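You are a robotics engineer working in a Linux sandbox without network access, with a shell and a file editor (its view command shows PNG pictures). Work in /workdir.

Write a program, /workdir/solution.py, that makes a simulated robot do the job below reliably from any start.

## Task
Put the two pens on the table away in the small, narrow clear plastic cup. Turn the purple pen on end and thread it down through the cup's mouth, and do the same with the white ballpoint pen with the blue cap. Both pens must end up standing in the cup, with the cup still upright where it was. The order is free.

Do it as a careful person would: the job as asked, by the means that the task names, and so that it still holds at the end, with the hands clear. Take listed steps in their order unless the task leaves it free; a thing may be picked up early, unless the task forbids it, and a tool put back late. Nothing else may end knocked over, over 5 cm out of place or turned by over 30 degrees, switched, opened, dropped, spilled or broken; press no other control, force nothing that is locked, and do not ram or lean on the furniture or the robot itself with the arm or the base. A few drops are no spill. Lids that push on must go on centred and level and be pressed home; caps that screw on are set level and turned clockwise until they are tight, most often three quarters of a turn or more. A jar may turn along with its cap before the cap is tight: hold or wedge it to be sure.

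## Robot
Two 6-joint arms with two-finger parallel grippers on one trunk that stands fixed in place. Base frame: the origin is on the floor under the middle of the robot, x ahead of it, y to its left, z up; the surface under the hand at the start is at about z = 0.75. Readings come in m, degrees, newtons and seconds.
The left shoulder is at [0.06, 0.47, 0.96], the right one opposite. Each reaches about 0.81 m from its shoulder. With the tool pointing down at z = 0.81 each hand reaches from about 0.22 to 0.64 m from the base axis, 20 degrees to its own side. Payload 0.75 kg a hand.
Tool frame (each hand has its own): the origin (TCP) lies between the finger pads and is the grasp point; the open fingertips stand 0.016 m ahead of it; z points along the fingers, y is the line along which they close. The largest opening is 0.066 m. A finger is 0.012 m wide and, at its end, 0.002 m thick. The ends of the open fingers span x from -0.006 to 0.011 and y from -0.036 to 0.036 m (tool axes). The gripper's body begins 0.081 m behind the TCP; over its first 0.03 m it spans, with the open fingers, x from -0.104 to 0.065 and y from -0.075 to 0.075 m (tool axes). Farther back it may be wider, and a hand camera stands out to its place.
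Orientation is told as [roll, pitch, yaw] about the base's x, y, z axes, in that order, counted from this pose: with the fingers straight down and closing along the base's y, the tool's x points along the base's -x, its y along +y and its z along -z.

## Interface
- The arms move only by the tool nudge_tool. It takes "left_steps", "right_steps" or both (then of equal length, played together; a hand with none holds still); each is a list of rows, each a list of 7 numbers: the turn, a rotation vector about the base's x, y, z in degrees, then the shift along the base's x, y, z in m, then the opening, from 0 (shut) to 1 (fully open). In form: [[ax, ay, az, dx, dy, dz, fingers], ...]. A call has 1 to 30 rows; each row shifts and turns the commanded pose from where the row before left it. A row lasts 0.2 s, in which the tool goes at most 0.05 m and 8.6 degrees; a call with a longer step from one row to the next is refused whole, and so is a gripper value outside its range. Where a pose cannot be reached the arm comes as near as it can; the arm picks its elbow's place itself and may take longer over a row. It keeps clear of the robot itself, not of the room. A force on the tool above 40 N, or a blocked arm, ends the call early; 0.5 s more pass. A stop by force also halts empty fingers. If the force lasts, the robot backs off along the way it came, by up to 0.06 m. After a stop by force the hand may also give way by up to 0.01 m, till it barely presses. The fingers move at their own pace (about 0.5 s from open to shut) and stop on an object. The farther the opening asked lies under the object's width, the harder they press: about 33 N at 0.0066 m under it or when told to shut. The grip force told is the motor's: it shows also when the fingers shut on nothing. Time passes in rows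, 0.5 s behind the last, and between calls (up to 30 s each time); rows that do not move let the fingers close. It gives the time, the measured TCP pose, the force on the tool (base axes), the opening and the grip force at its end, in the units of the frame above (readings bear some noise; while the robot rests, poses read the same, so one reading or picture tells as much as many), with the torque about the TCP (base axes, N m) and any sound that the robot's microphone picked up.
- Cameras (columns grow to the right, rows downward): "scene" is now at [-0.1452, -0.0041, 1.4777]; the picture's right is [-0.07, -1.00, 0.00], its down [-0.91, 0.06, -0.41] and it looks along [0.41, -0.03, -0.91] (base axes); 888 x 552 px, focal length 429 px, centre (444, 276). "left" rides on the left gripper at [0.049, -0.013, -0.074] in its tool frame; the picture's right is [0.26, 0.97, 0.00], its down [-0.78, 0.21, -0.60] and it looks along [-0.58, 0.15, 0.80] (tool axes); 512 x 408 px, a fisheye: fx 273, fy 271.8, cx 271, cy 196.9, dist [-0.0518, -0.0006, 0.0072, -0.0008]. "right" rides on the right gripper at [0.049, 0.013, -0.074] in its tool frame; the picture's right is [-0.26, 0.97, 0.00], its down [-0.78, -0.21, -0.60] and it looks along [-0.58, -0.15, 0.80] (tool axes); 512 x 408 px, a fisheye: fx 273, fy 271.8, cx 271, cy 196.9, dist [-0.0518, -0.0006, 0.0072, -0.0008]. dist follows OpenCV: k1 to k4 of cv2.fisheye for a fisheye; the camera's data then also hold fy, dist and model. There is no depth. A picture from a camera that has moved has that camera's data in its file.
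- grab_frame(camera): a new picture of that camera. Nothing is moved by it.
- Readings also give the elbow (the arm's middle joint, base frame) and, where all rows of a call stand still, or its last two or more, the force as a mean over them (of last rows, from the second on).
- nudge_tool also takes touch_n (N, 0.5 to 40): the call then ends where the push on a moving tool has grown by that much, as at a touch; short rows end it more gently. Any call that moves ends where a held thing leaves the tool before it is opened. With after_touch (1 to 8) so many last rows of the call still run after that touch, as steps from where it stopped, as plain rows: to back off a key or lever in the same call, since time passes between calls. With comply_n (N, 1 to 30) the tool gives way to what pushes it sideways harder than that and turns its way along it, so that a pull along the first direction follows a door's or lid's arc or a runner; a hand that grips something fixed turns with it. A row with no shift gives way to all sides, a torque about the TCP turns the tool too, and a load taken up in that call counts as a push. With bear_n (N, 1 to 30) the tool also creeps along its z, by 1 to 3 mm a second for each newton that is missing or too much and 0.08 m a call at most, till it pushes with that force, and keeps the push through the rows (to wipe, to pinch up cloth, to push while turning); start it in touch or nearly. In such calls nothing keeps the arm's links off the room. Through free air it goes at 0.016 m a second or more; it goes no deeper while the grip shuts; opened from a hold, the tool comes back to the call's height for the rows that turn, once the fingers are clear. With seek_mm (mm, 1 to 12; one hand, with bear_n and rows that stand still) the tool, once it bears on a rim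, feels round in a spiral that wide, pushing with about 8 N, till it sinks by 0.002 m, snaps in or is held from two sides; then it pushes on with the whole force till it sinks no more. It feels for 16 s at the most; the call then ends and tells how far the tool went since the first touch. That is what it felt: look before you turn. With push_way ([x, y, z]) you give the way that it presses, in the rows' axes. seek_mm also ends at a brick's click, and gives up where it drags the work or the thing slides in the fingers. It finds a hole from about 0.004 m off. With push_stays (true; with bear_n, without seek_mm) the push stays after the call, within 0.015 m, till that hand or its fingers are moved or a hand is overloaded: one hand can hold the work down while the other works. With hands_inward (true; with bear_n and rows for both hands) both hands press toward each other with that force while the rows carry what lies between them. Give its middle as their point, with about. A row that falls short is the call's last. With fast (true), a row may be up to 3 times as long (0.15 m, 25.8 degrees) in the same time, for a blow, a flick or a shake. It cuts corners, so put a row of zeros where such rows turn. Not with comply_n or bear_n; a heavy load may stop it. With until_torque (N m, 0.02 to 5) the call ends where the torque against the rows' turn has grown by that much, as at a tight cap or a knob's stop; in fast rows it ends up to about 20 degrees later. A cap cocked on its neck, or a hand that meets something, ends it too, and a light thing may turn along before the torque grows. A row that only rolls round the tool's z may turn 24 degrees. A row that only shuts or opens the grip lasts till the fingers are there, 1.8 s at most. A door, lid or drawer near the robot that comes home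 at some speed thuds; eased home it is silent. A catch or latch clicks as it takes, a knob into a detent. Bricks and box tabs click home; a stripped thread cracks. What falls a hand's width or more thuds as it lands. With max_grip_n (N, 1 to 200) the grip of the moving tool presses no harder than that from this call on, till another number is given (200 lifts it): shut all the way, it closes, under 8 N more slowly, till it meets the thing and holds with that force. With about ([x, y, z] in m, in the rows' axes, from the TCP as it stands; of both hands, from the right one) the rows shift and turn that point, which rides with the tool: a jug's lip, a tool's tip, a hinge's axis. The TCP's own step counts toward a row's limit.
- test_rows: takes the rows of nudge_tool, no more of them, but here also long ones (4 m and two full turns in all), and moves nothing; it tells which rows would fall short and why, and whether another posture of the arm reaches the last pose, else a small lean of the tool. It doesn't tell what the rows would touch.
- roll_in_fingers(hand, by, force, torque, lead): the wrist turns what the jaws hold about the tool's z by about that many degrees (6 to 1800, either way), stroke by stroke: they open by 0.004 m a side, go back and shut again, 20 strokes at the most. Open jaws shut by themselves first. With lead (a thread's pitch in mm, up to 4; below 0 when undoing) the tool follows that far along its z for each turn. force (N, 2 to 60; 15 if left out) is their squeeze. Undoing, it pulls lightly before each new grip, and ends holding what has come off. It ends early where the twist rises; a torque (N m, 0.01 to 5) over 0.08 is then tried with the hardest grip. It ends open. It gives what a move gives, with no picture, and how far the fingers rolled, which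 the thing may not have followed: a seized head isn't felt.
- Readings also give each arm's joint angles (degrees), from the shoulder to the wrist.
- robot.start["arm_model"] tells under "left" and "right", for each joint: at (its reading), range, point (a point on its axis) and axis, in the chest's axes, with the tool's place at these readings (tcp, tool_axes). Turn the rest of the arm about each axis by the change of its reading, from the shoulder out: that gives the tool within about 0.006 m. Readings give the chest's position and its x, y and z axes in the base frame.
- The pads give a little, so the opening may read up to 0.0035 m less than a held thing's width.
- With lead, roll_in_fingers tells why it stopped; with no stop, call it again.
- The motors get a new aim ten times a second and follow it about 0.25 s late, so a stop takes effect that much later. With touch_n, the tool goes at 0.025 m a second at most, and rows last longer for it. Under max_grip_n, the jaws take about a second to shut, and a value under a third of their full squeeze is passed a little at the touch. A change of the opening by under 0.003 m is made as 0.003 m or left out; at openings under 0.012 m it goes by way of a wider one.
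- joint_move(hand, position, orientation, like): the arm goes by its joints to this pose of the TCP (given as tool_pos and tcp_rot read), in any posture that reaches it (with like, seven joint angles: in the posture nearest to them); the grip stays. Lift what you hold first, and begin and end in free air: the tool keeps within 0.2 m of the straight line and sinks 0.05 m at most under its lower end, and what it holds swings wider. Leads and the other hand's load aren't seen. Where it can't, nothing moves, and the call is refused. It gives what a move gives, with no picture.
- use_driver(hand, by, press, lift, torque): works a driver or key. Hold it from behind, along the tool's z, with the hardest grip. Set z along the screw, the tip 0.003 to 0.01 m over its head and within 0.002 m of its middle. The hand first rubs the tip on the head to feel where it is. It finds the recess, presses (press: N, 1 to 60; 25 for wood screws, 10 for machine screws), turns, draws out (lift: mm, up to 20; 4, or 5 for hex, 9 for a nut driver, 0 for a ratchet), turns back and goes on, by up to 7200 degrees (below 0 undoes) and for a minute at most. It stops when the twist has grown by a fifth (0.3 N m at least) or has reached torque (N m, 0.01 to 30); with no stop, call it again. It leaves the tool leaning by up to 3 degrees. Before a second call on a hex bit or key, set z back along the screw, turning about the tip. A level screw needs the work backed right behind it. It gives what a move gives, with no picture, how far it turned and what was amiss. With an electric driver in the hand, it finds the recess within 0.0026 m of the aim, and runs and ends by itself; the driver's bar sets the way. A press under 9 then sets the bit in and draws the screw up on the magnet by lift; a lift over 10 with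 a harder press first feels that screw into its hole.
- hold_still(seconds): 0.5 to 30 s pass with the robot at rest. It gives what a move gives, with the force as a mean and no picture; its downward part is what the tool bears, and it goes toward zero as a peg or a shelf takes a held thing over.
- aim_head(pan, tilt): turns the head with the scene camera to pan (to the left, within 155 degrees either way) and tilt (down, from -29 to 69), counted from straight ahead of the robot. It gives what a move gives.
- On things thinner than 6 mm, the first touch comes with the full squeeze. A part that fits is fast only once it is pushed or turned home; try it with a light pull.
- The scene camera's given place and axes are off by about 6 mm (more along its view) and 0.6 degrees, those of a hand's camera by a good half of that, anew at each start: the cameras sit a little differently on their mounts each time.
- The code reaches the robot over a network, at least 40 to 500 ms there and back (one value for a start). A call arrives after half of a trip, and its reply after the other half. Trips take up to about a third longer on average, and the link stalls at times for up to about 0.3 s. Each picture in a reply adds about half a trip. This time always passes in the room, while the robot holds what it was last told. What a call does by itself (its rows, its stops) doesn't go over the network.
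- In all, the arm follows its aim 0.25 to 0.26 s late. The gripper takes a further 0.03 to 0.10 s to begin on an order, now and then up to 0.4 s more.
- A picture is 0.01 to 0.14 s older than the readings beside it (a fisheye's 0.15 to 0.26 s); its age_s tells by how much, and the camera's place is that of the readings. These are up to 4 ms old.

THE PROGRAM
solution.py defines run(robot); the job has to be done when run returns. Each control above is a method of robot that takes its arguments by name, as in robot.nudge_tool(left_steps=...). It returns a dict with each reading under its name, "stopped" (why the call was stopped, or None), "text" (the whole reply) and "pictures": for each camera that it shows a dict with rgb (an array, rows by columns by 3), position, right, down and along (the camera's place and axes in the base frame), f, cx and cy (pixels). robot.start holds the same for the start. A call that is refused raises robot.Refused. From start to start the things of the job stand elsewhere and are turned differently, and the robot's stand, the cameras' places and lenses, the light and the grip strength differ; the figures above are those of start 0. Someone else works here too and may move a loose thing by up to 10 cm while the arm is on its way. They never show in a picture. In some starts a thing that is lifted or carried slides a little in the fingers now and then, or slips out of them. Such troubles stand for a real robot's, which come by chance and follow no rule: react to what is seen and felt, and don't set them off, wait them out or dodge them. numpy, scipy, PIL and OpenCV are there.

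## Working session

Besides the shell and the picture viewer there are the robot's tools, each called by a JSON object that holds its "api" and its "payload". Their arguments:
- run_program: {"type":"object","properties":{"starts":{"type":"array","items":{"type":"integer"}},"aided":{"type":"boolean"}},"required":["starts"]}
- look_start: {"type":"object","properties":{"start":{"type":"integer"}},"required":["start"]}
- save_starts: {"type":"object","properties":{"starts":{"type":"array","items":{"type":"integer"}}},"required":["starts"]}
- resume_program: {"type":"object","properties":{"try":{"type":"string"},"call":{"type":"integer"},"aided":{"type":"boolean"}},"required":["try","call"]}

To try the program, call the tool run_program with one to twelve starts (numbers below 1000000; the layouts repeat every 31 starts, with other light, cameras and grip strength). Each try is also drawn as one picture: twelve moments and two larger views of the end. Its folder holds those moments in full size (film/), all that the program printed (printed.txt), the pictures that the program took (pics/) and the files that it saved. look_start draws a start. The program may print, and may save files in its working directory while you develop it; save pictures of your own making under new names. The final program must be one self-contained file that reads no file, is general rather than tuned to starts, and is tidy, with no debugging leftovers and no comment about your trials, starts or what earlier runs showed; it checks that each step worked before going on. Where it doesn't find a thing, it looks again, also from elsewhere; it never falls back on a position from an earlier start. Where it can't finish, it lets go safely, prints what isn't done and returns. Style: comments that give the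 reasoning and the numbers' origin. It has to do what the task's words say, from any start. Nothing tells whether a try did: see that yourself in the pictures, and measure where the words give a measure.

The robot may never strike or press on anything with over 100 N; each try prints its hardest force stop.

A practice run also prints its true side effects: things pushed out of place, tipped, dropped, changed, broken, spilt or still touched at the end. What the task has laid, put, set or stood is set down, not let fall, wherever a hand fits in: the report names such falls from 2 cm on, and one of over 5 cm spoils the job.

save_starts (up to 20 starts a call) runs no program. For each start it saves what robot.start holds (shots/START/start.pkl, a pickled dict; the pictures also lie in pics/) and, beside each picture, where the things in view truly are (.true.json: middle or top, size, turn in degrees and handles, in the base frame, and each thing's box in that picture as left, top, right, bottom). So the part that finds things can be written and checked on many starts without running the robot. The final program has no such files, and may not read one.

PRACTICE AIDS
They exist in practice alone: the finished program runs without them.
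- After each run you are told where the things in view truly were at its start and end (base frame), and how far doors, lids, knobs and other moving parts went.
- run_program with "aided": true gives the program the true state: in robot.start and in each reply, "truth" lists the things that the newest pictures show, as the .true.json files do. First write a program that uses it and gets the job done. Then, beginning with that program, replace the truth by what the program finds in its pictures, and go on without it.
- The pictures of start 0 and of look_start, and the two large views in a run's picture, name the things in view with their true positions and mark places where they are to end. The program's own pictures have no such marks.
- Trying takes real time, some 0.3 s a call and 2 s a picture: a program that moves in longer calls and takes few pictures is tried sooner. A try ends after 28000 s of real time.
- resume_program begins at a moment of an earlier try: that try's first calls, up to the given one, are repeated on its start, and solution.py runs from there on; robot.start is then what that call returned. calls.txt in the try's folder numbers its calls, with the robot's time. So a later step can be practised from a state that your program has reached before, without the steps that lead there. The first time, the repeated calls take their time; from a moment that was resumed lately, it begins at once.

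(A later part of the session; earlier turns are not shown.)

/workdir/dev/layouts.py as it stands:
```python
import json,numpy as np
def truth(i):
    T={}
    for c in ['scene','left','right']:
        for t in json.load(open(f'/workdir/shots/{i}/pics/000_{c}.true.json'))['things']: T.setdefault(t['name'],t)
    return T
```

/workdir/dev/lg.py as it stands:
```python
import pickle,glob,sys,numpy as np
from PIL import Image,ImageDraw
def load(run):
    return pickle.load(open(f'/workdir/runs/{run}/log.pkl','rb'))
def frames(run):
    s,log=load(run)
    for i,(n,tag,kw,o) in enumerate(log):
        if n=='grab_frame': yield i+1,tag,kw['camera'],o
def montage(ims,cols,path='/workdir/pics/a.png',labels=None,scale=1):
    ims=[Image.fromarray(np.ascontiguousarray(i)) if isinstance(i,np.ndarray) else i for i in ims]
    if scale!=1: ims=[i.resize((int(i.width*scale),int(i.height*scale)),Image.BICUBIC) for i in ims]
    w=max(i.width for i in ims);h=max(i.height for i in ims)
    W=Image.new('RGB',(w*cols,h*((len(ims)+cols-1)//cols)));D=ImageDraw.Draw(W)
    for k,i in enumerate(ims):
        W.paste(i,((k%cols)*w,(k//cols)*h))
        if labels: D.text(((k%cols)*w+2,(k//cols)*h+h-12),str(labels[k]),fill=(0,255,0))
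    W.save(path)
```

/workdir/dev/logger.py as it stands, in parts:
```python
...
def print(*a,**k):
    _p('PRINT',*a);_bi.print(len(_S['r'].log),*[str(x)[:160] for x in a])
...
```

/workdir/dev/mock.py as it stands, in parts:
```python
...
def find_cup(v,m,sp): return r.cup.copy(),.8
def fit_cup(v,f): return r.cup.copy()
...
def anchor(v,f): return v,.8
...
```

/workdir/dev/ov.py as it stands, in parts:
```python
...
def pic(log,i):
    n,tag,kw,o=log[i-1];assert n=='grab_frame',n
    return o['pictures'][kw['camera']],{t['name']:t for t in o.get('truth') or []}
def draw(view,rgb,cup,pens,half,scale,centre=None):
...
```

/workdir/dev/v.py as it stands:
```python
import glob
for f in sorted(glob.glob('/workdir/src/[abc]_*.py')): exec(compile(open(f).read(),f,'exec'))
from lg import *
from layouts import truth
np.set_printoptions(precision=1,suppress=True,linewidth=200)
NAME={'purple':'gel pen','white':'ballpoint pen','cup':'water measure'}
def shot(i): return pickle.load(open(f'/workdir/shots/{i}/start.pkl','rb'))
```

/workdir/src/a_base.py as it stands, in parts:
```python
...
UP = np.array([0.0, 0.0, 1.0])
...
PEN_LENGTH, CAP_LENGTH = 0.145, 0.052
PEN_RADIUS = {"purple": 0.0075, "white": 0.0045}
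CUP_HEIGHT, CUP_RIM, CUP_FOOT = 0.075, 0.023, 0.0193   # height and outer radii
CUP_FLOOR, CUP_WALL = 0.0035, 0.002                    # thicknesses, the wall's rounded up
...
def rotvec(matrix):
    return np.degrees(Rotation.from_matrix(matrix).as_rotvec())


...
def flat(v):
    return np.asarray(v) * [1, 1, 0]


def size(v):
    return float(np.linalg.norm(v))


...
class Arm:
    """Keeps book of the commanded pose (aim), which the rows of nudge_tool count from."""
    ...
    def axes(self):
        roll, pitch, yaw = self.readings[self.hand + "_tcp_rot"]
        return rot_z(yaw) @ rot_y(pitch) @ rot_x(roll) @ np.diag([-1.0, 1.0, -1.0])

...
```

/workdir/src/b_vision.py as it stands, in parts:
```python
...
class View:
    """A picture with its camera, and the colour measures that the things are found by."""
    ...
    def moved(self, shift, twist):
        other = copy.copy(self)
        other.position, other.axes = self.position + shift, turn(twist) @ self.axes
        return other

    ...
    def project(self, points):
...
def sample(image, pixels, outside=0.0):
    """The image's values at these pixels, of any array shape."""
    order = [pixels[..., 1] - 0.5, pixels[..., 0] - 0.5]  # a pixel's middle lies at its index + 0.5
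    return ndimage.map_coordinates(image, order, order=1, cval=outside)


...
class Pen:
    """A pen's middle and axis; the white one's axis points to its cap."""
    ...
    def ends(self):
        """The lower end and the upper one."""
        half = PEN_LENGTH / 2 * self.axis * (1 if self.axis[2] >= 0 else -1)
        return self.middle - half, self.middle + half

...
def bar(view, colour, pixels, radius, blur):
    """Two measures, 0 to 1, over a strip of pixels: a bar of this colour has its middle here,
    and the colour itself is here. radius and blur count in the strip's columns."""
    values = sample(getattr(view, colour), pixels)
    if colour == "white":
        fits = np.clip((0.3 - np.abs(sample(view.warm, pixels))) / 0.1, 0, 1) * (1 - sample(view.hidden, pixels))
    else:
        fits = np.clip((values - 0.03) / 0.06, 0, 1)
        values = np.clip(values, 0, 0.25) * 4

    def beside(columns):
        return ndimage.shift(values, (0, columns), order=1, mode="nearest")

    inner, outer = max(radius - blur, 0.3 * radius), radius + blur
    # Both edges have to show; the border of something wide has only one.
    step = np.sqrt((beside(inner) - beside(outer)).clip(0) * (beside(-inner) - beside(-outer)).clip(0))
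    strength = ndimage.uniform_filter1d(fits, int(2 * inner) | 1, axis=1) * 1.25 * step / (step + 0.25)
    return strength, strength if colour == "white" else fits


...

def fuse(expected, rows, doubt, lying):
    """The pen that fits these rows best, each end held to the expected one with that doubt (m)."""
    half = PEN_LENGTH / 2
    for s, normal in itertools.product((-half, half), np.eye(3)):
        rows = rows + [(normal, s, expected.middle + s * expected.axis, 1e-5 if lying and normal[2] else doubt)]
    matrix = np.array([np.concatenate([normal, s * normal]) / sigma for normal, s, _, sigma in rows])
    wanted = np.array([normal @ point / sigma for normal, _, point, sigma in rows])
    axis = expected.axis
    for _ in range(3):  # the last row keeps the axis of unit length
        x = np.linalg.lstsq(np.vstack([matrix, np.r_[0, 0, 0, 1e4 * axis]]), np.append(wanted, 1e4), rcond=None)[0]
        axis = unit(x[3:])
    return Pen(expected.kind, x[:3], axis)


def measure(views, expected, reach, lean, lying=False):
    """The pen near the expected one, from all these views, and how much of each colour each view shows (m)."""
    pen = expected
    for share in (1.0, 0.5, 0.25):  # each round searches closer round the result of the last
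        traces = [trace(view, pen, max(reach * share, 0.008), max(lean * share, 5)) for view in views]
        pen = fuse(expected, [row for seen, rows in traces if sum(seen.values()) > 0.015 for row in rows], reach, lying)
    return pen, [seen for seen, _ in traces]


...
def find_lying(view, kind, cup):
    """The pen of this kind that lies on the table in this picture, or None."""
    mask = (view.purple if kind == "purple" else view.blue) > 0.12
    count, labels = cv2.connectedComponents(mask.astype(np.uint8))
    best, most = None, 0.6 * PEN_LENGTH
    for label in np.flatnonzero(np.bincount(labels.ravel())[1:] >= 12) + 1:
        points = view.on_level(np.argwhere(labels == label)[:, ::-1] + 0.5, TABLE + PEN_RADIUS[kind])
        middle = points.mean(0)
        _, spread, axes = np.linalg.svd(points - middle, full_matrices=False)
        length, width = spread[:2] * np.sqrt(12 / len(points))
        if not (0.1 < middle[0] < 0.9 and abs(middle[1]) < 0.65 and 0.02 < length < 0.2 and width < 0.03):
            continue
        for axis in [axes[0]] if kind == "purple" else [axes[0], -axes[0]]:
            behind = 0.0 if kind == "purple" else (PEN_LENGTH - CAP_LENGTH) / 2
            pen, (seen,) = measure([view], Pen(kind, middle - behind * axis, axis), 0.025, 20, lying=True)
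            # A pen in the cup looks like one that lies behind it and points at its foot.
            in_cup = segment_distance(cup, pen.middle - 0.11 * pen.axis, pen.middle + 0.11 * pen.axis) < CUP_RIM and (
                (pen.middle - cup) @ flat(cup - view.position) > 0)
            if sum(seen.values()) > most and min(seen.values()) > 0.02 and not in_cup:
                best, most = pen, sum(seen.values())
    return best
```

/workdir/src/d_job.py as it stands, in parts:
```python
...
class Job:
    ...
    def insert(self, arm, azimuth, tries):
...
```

View /workdir/pics/a.png

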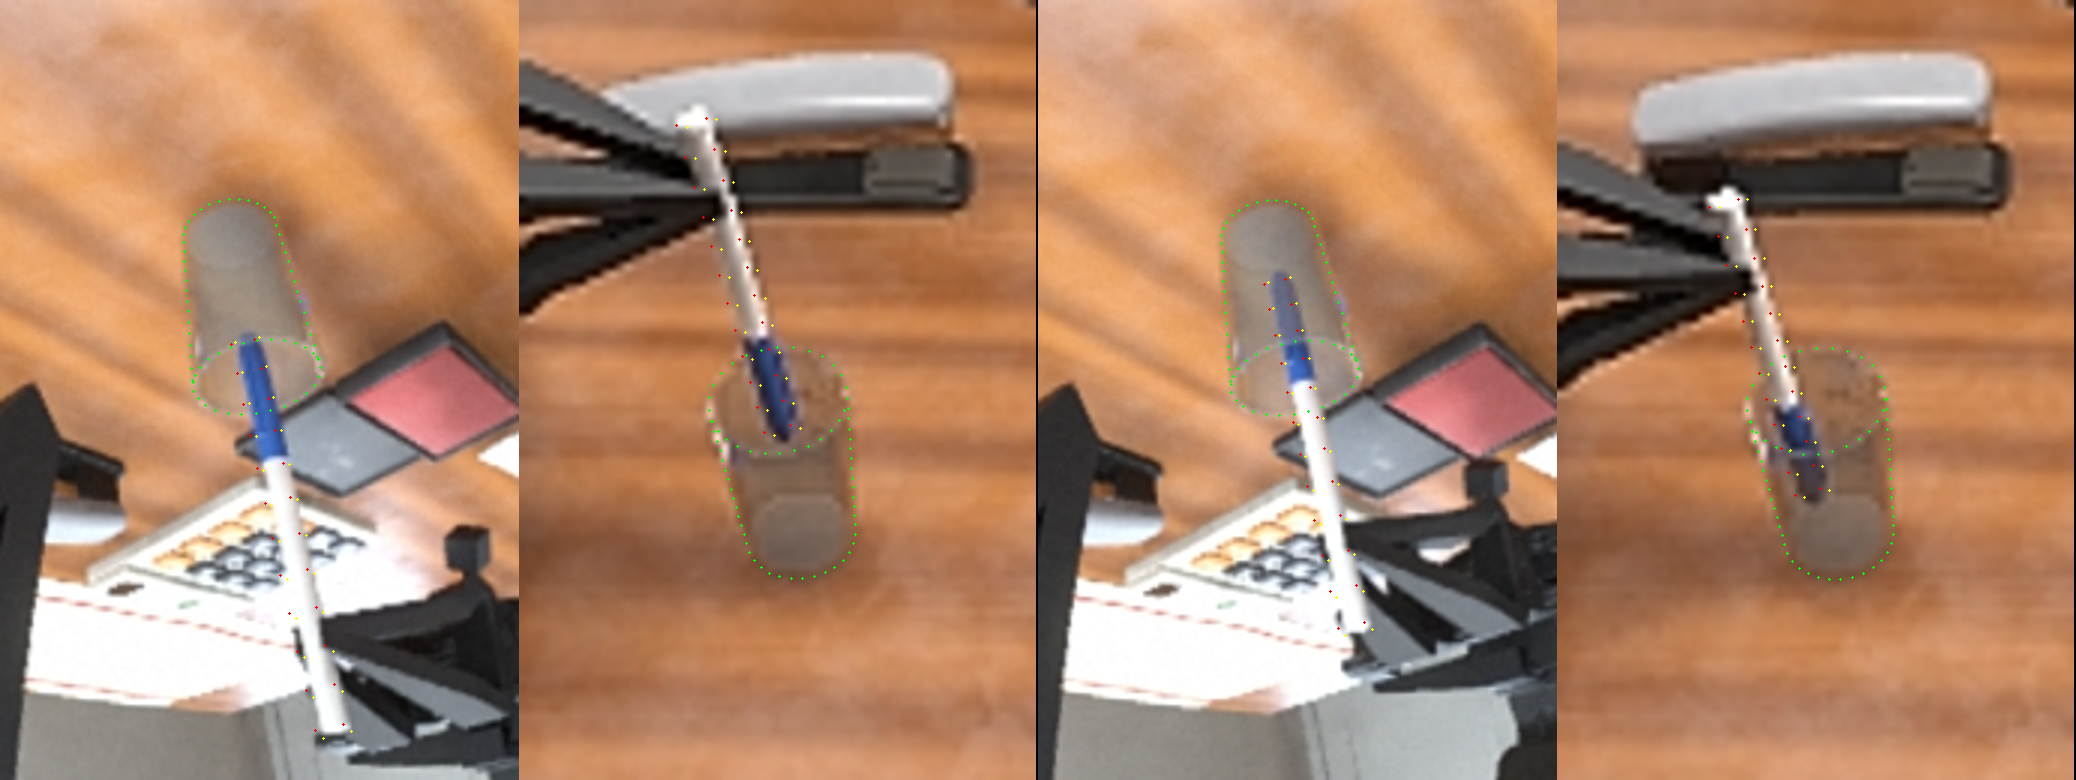

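```bash
cd /workdir && python3 - <<'E'
import sys;sys.path.insert(0,'/workdir/dev')
from ov import *
ims=[]
for run,ia,ih in (('008_start0',96,129),('008_start1',80,112),('008_start24',84,116),('008_start2',88,119)):
    s,log=load(run)
    cup=find_cup(View(pic(log,4)[0]),np.array([.48,0,.75]),.32)[0]
    pa,_=pic(log,ia);va=View(pa);m,sc=anchor(va,cup);sh,tw=m.position-va.position,rotvec(m.axes@va.axes.T)
    ph,T=pic(log,ih);ps,T2=pic(log,ih+1);T.update(T2);vs=[View(ph).moved(sh,tw),View(ps)];cup=fit_cup(vs,cup)
    print(T['ballpoint pen'],T['gel pen'],T['water measure']['centre'])
    for v,p,h,k in zip(vs,(ph,ps),(130,52),(2.4,6)): ims.append(draw(v,p['rgb'],cup,[],h,k))
montage(ims,4)
E
```

```text
{'name': 'ballpoint pen', 'centre': [0.347, 0.025, 0.826], 'size': [0.01, 0.145, 0.009], 'yaw': 17.0, 'tilt': 90, 'foot_top_z': [0.754, 0.899]} {'name': 'gel pen', 'centre': [0.35, 0.013, 0.826], 'size': [0.017, 0.145, 0.015], 'yaw': -150.0, 'tilt': 90, 'foot_top_z': [0.754, 0.899]} [0.347, 0.021, 0.788]
{'name': 'ballpoint pen', 'centre': [0.517, 0.041, 0.826], 'size': [0.01, 0.145, 0.009], 'yaw': 43.0, 'tilt': 90, 'foot_top_z': [0.754, 0.899]} {'name': 'gel pen', 'centre': [0.527, 0.027, 0.826], 'size': [0.017, 0.145, 0.015], 'yaw': -163.0, 'tilt': 90, 'foot_top_z': [0.754, 0.899]} [0.523, 0.035, 0.788]
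{'name': 'ballpoint pen', 'centre': [0.363, -0.068, 0.826], 'size': [0.01, 0.145, 0.009], 'yaw': -174.0, 'tilt': 90, 'foot_top_z': [0.754, 0.899]} {'name': 'gel pen', 'centre': [0.365, -0.082, 0.826], 'size': [0.017, 0.145, 0.015], 'yaw': 3.0, 'tilt': 90, 'foot_top_z': [0.754, 0.899]} [0.364, -0.075, 0.788]
{'name': 'ballpoint pen', 'centre': [0.367, -0.003, 0.826], 'size': [0.01, 0.145, 0.009], 'yaw': 171.0, 'tilt': 90, 'foot_top_z': [0.754, 0.899]} {'name': 'gel pen', 'centre': [0.366, -0.017, 0.826], 'size': [0.017, 0.145, 0.015], 'yaw': -173.0, 'tilt': 90, 'foot_top_z': [0.754, 0.899]} [0.364, -0.009, 0.788]
```

View /workdir/pics/a.png

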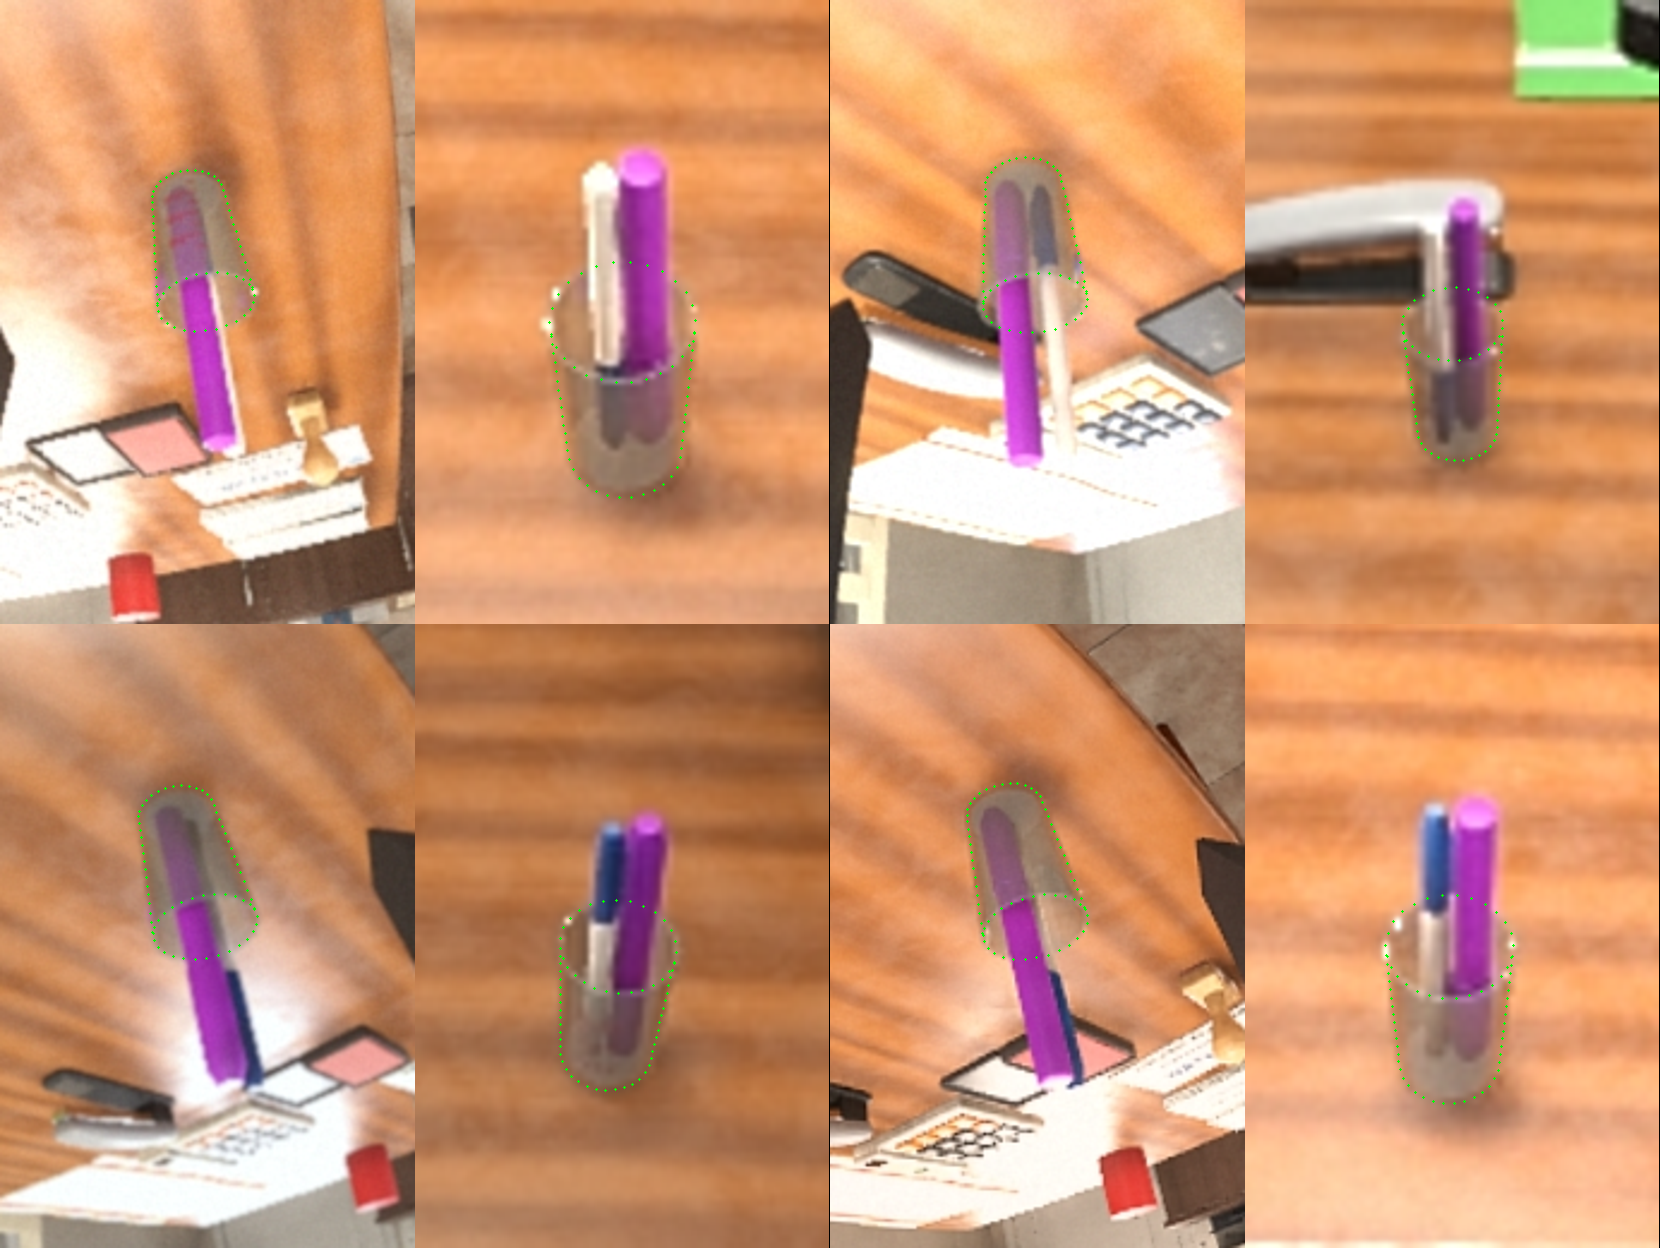

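```bash
cd /workdir
python3 - <<'E'
import re
p='/workdir/src/b_vision.py';s=open(p).read()
s=s.replace('''def fuse(expected, rows, doubt, lying):
    """The pen that fits these rows best, each end held to the expected one with that doubt (m)."""
    half = PEN_LENGTH / 2
    for s, normal in itertools.product((-half, half), np.eye(3)):
        rows = rows + [(normal, s, expected.middle + s * expected.axis, 1e-5 if lying and normal[2] else doubt)]
''','''def fuse(expected, rows, doubt, resting):
    """The pen that fits these rows best, each end held to the expected one with that doubt (m).

    The lower end of a resting pen keeps its height; so do both ends if it lies."""
    half = PEN_LENGTH / 2
    for s, normal in itertools.product((-half, half), np.eye(3)):
        supported = resting and normal[2] and s * expected.axis[2] < 0.01
        rows = rows + [(normal, s, expected.middle + s * expected.axis, 1e-5 if supported else doubt)]
''')
s=s.replace("def measure(views, expected, reach, lean, lying=False):","def measure(views, expected, reach, lean, resting=False):")
s=s.replace("> 0.015 for row in rows], reach, lying)","> 0.015 for row in rows], reach, resting)")
s=s.replace("0.025, 20, lying=True)","0.025, 20, resting=True)")
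s+='''

def find_standing(views, kind, cup):
    """The pen of this kind that stands in the cup, counted from the cup's foot, or None.

    One view is enough: in the other one, the second pen may hide it."""
    best, most = None, 0.06
    for way in (1,) if kind == "purple" else (1, -1):
        # A pen that leans right across the cup is 22 degrees off upright, its middle 0.017 m off the cup's.
        pen, seen = measure(views, Pen(kind, cup + (CUP_FLOOR + PEN_LENGTH / 2) * UP, way * UP), 0.024, 30, resting=True)
        pen.middle = pen.middle - cup
        shown = [sum(s.values()) for s in seen]
        if max(shown) > 0.06 and sum(shown) > most and max(size(flat(pen.middle)), size(flat(pen.ends()[0]))) < CUP_RIM:
            best, most = pen, sum(shown)
    return best
'''
open(p,'w').write(s)
E
cat > /tmp/mk.py <<'E'
import sys;sys.path.insert(0,'/workdir/dev')
from ov import *
import os
out=[]
for run in sys.argv[1:]:
    s,log=load(run);cup=None;n=0
    for i,(nm,tag,kw,o) in enumerate(log):
        if nm!='grab_frame' or i>175: continue
        if tag.endswith('survey'): cup=find_cup(View(pic(log,i+1)[0]),np.array([.48,0,.75]),.32)[0]
        if 'anchored' in tag:
            va=View(pic(log,i+1)[0]);m,sc=anchor(va,cup);sh,tw=m.position-va.position,rotvec(m.axes@va.axes.T);first=True
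        if kw['camera']!='scene' and ('inspect' in tag or ('see_held' in tag and first)):
            if 'take_stock' in tag and not first: continue
            first=False
            ph,T=pic(log,i+1);ps,T2=pic(log,i+2);T.update(T2);vs=[View(ph).moved(sh,tw),View(ps)];c=fit_cup(vs,cup)
            tc=np.array(T['water measure']['centre']);tc[2]=.75
            out.append((run,i+1,ph,ps,sh,tw,c,{k:np.array(T[NAME[k]]['centre'])-tc for k in PEN_RADIUS if NAME[k] in T}))
pickle.dump(out,open('/tmp/stand.pkl','wb'));print(len(out))
E
python3 /tmp/mk.py 008_start{0,1,2,12,24,28}
cat > /tmp/st.py <<'E'
import sys;sys.path.insert(0,'/workdir/dev')
exec(open('/workdir/dev/v.py').read())
_m=measure
def measure(*a,**k):
    o=_m(*a,**k);L.append([[round(x*1e3) for x in y.values()] for y in o[1]]);return o
for run,i,ph,ps,sh,tw,c,T in pickle.load(open('/tmp/stand.pkl','rb')):
    vs=[View(ph).moved(sh,tw),View(ps)];line=f'{run[9:]} {i}'
    for k in PEN_RADIUS:
        L=[];p=find_standing(vs,k,c);inside=k in T and size(flat(T[k]))<.025 and T[k][2]<.09
        line+=f' | {k[0]} {"IN " if inside else "out"} '+('none' if p is None else str((p.middle-T[k])*1e3) if inside else 'FALSE')+('  MISS' if inside and p is None else '')+(f' {L}' if k=='white' else '')
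    print(line)
E
python3 /tmp/st.py
```

```text
30
0 29 | p out none | w out none [[[0, 0], [0, 0]], [[0, 0], [0, 0]]]
0 70 | p IN  [-0.   1.5 -0. ] | w out FALSE [[[0, 45], [0, 87]], [[0, 93], [0, 99]]]
0 97 | p IN  [ 0.2  0.9 -0. ] | w out FALSE [[[0, 72], [0, 66]], [[0, 21], [0, 99]]]
0 129 | p IN  [-0.2  0.7 -0. ] | w IN  [-4.6  0.2 -0.7] [[[0, 75], [0, 78]], [[0, 15], [0, 99]]]
0 135 | p IN  [ 4.4  0.8 -0. ] | w IN  [ 0.   0.1 -0. ] [[[0, 69], [0, 84]], [[0, 93], [0, 99]]]
0 173 | p IN  [ 0.   1.4 -0. ] | w IN  [-4.3  0.9 -0.6] [[[0, 81], [0, 75]], [[0, 9], [0, 99]]]
1 28 | p out none | w out none [[[0, 3], [0, 3]], [[0, 9], [0, 33]]]
1 57 | p IN  [-0.4  0.2 -0. ] | w out FALSE [[[0, 27], [0, 81]], [[0, 48], [0, 81]]]
1 81 | p IN  [ 2.2  0.9 -0. ] | w out FALSE [[[0, 24], [0, 69]], [[0, 54], [0, 96]]]
1 112 | p IN  [ 1.9  0.7 -0. ] | w IN  [ 10.3 -20.9  -0. ] [[[0, 21], [0, 60]], [[0, 54], [0, 96]]]
1 118 | p IN  [ 0.2  1.2 -0. ] | w IN  [ 18.3 -19.6  -0.2] [[[0, 0], [0, 63]], [[0, 90], [0, 90]]]
1 154 | p IN  [ 2.3  1.  -0. ] | w IN  [ 11.  -20.8  -0. ] [[[0, 21], [0, 60]], [[0, 54], [0, 96]]]
2 28 | p out none | w out none [[[0, 0], [0, 24]], [[0, 0], [0, 24]]]
2 59 | p IN  [ 1.1 -0.1 -0. ] | w out FALSE [[[0, 63], [0, 87]], [[0, 63], [0, 96]]]
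2 89 | p IN  [ 0.8  0.1 -0. ] | w out FALSE [[[0, 9], [0, 81]], [[0, 12], [0, 93]]]
2 119 | p IN  [ 0.7  0.2 -0. ] | w IN  [-4.6  0.9 -0.1] [[[0, 63], [54, 84]], [[0, 18], [0, 90]]]
12 29 | p out none | w out none [[[3, 0], [15, 30]], [[0, 21], [0, 6]]]
12 64 | p out none | w IN  [ 2.7  0.6 -1.9] [[[0, 21], [0, 75]], [[9, 81], [0, 99]]]
12 70 | p out none | w IN  [ 2.   0.9 -1.7] [[[0, 51], [0, 78]], [[45, 93], [0, 99]]]
12 101 | p out none | w IN  [ 2.1  0.7 -1.8] [[[0, 36], [0, 63]], [[48, 90], [0, 99]]]
12 127 | p out none | w IN  [ 1.5  0.4 -1.7] [[[0, 63], [0, 81]], [[45, 90], [0, 99]]]
12 161 | p out none | w out none [[[0, 0], [0, 27]], [[9, 0], [15, 0]]]
24 31 | p out none | w out none [[[0, 0], [0, 0]], [[0, 0], [0, 0]]]
24 57 | p IN  [-0.2  1.2 -0. ] | w out FALSE [[[0, 18], [0, 69]], [[0, 78], [0, 99]]]
24 85 | p IN  [ 0.5  1.1 -0. ] | w out FALSE [[[0, 75], [0, 87]], [[0, 81], [0, 72]]]
24 116 | p IN  [-0.2  0.7 -0. ] | w IN  [20.  -2.5 -0. ] [[[0, 72], [42, 87]], [[0, 75], [0, 81]]]
28 30 | p out none | w out none [[[0, 0], [0, 33]], [[0, 15], [0, 51]]]
28 68 | p out none | w IN  [ 0.9  1.1 -0. ] [[[51, 6], [54, 87]], [[0, 48], [0, 96]]]
28 95 | p out none | w IN  [ 0.4  1.1 -0. ] [[[51, 87], [54, 87]], [[0, 48], [0, 96]]]
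28 127 | p IN  [-0.8  1.  -0. ] | w IN  [-1.2  1.9 -0. ] [[[51, 87], [54, 87]], [[0, 15], [0, 51]]]
```

```bash
cd /workdir && cat > /tmp/st2.py <<'E'
import sys;sys.path.insert(0,'/workdir/dev')
exec(open('/workdir/dev/v.py').read())
ims=[];lab=[]
for run,i,ph,ps,sh,tw,c,T in pickle.load(open('/tmp/stand.pkl','rb')):
    if (run[9:],i) not in (('0',70),('0',129),('1',57),('1',112),('2',59),('24',57),('24',116),('28',30),('28',127),('12',101)): continue
    for v,p,h,k in ((View(ph).moved(sh,tw),ph,90,1),(View(ps),ps,45,2)):
        q=v.project(c+[0,0,.08]).astype(int);sl=np.s_[max(0,q[1]-h):q[1]+h,q[0]-h//2:q[0]+h//2]
        rgb=cv2.GaussianBlur(p['rgb'].astype(np.float32),(0,0),.6);r,g,b=cv2.split(rgb)
        gb=np.log(np.minimum(g,b)+20)
        mn=v.white-np.median(v.white[sl])
        for a in (p['rgb'][sl],np.dstack([np.clip(128+mn[sl]*150,0,255)]*3).astype(np.uint8),np.dstack([np.clip(128+v.warm[sl]*300,0,255),np.clip(128+v.purple[sl]*1500,0,255),np.clip(128+v.purple[sl]*1500,0,255)]).astype(np.uint8)):
            ims.append(cv2.resize(a,(150,300),interpolation=cv2.INTER_NEAREST));lab.append(f'{run[9:]} {i}')
montage(ims,12,labels=lab)
E
python3 /tmp/st2.py && echo ok
```

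```text
ok
```

View /workdir/pics/a.png

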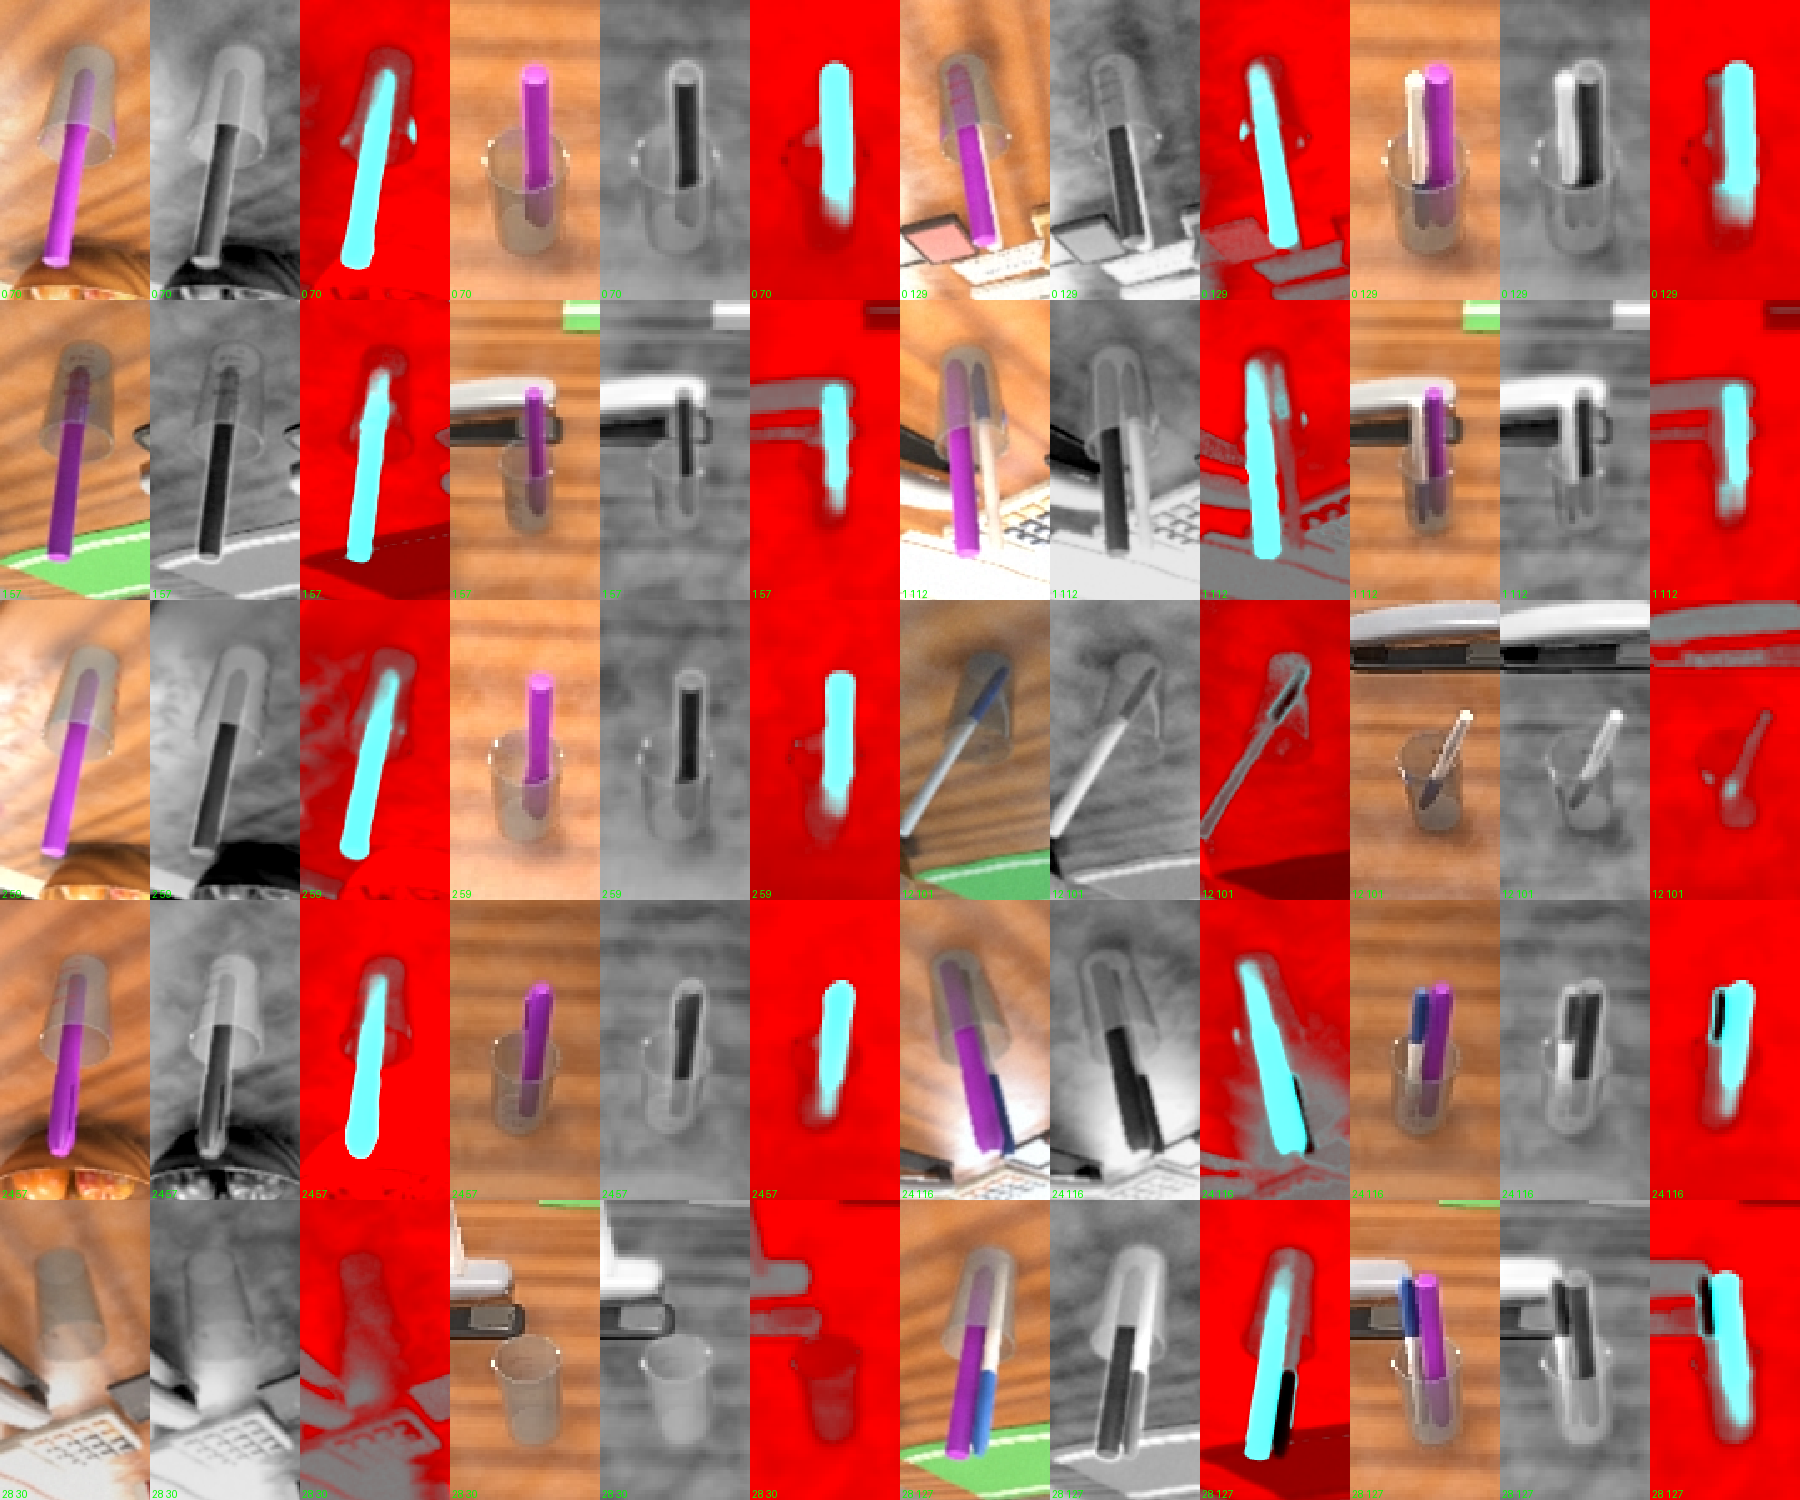

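```bash
cd /workdir && python3 - <<'E'
p='/workdir/src/b_vision.py';s=open(p).read()
s=s.replace('''        fits = np.clip((0.3 - np.abs(sample(view.warm, pixels))) / 0.1, 0, 1) * (1 - sample(view.hidden, pixels))
''','''        fits = np.clip((0.3 - np.abs(sample(view.warm, pixels))) / 0.1, 0, 1) * (1 - sample(view.hidden, pixels))
        # The purple pen has a pale pink fringe, which would stand out against it like a white bar.
        pink = np.clip(sample(view.purple, pixels) / 0.04, 0, 1)
        fits, values = fits * (1 - pink), values + pink * (np.median(values) + 0.2 - values).clip(0)
''')
open(p,'w').write(s)
E
python3 /tmp/st.py
```

```text
0 29 | p out none | w out none [[[0, 0], [0, 0]], [[0, 0], [0, 0]]]
0 70 | p IN  [-0.   1.5 -0. ] | w out none [[[0, 0], [0, 9]], [[0, 0], [0, 0]]]
0 97 | p IN  [ 0.2  0.9 -0. ] | w out none [[[0, 0], [0, 6]], [[0, 0], [0, 0]]]
0 129 | p IN  [-0.2  0.7 -0. ] | w IN  [ 0.8  1.3 -0. ] [[[0, 0], [0, 72]], [[0, 6], [0, 99]]]
0 135 | p IN  [ 4.4  0.8 -0. ] | w IN  [ 0.1  1.2 -0. ] [[[0, 51], [0, 72]], [[0, 93], [0, 99]]]
0 173 | p IN  [ 0.   1.4 -0. ] | w IN  [ 0.8  2.1 -0. ] [[[0, 0], [0, 72]], [[0, 6], [0, 99]]]
1 28 | p out none | w out none [[[0, 3], [0, 3]], [[0, 0], [0, 33]]]
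1 57 | p IN  [-0.4  0.2 -0. ] | w out none [[[0, 0], [0, 21]], [[0, 0], [0, 27]]]
1 81 | p IN  [ 2.2  0.9 -0. ] | w out none [[[0, 0], [0, 24]], [[0, 0], [0, 27]]]
1 112 | p IN  [ 1.9  0.7 -0. ] | w IN  [ 1.3 -0.1 -0.3] [[[0, 0], [0, 54]], [[0, 87], [0, 93]]]
1 118 | p IN  [ 0.2  1.2 -0. ] | w IN  [ 0.8  0.4 -0. ] [[[0, 0], [0, 36]], [[0, 90], [0, 96]]]
1 154 | p IN  [ 2.3  1.  -0. ] | w IN  [ 1.3  0.1 -0. ] [[[0, 0], [0, 54]], [[0, 69], [0, 96]]]
2 28 | p out none | w out none [[[0, 0], [0, 24]], [[0, 0], [0, 24]]]
2 59 | p IN  [ 1.1 -0.1 -0. ] | w out none [[[0, 0], [0, 0]], [[0, 0], [0, 0]]]
2 89 | p IN  [ 0.8  0.1 -0. ] | w out none [[[0, 0], [0, 0]], [[0, 0], [0, 0]]]
2 119 | p IN  [ 0.7  0.2 -0. ] | w IN  [-1.5  1.6 -0.1] [[[0, 0], [54, 81]], [[0, 6], [0, 0]]]
12 29 | p out none | w out none [[[3, 0], [15, 30]], [[0, 21], [0, 6]]]
12 64 | p out none | w IN  [ 2.7  0.6 -1.9] [[[0, 33], [0, 75]], [[12, 81], [0, 99]]]
12 70 | p out none | w IN  [ 2.   0.9 -1.7] [[[0, 54], [0, 69]], [[45, 93], [0, 99]]]
12 101 | p out none | w IN  [ 2.1  0.7 -1.8] [[[0, 36], [0, 57]], [[48, 90], [0, 99]]]
12 127 | p out none | w IN  [ 1.5  0.4 -1.7] [[[0, 69], [0, 51]], [[45, 90], [0, 99]]]
12 161 | p out none | w out none [[[0, 3], [0, 6]], [[9, 0], [15, 0]]]
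24 31 | p out none | w out none [[[0, 0], [0, 0]], [[0, 0], [0, 0]]]
24 57 | p IN  [-0.2  1.2 -0. ] | w out none [[[0, 0], [0, 0]], [[0, 0], [0, 0]]]
24 85 | p IN  [ 0.5  1.1 -0. ] | w out none [[[0, 0], [0, 0]], [[0, 0], [0, 0]]]
24 116 | p IN  [-0.2  0.7 -0. ] | w IN  [-0.2  1.1 -0. ] [[[0, 0], [57, 87]], [[0, 0], [0, 93]]]
28 30 | p out none | w out none [[[0, 0], [0, 33]], [[0, 15], [0, 48]]]
28 68 | p out none | w IN  [ 0.9  1.1 -0. ] [[[51, 6], [54, 87]], [[0, 45], [0, 96]]]
28 95 | p out none | w IN  [ 0.4  1.1 -0. ] [[[51, 87], [54, 87]], [[0, 48], [0, 96]]]
28 127 | p IN  [-0.8  1.  -0. ] | w IN  [-1.5  2.4 -0. ] [[[51, 87], [54, 87]], [[0, 0], [0, 0]]]
```

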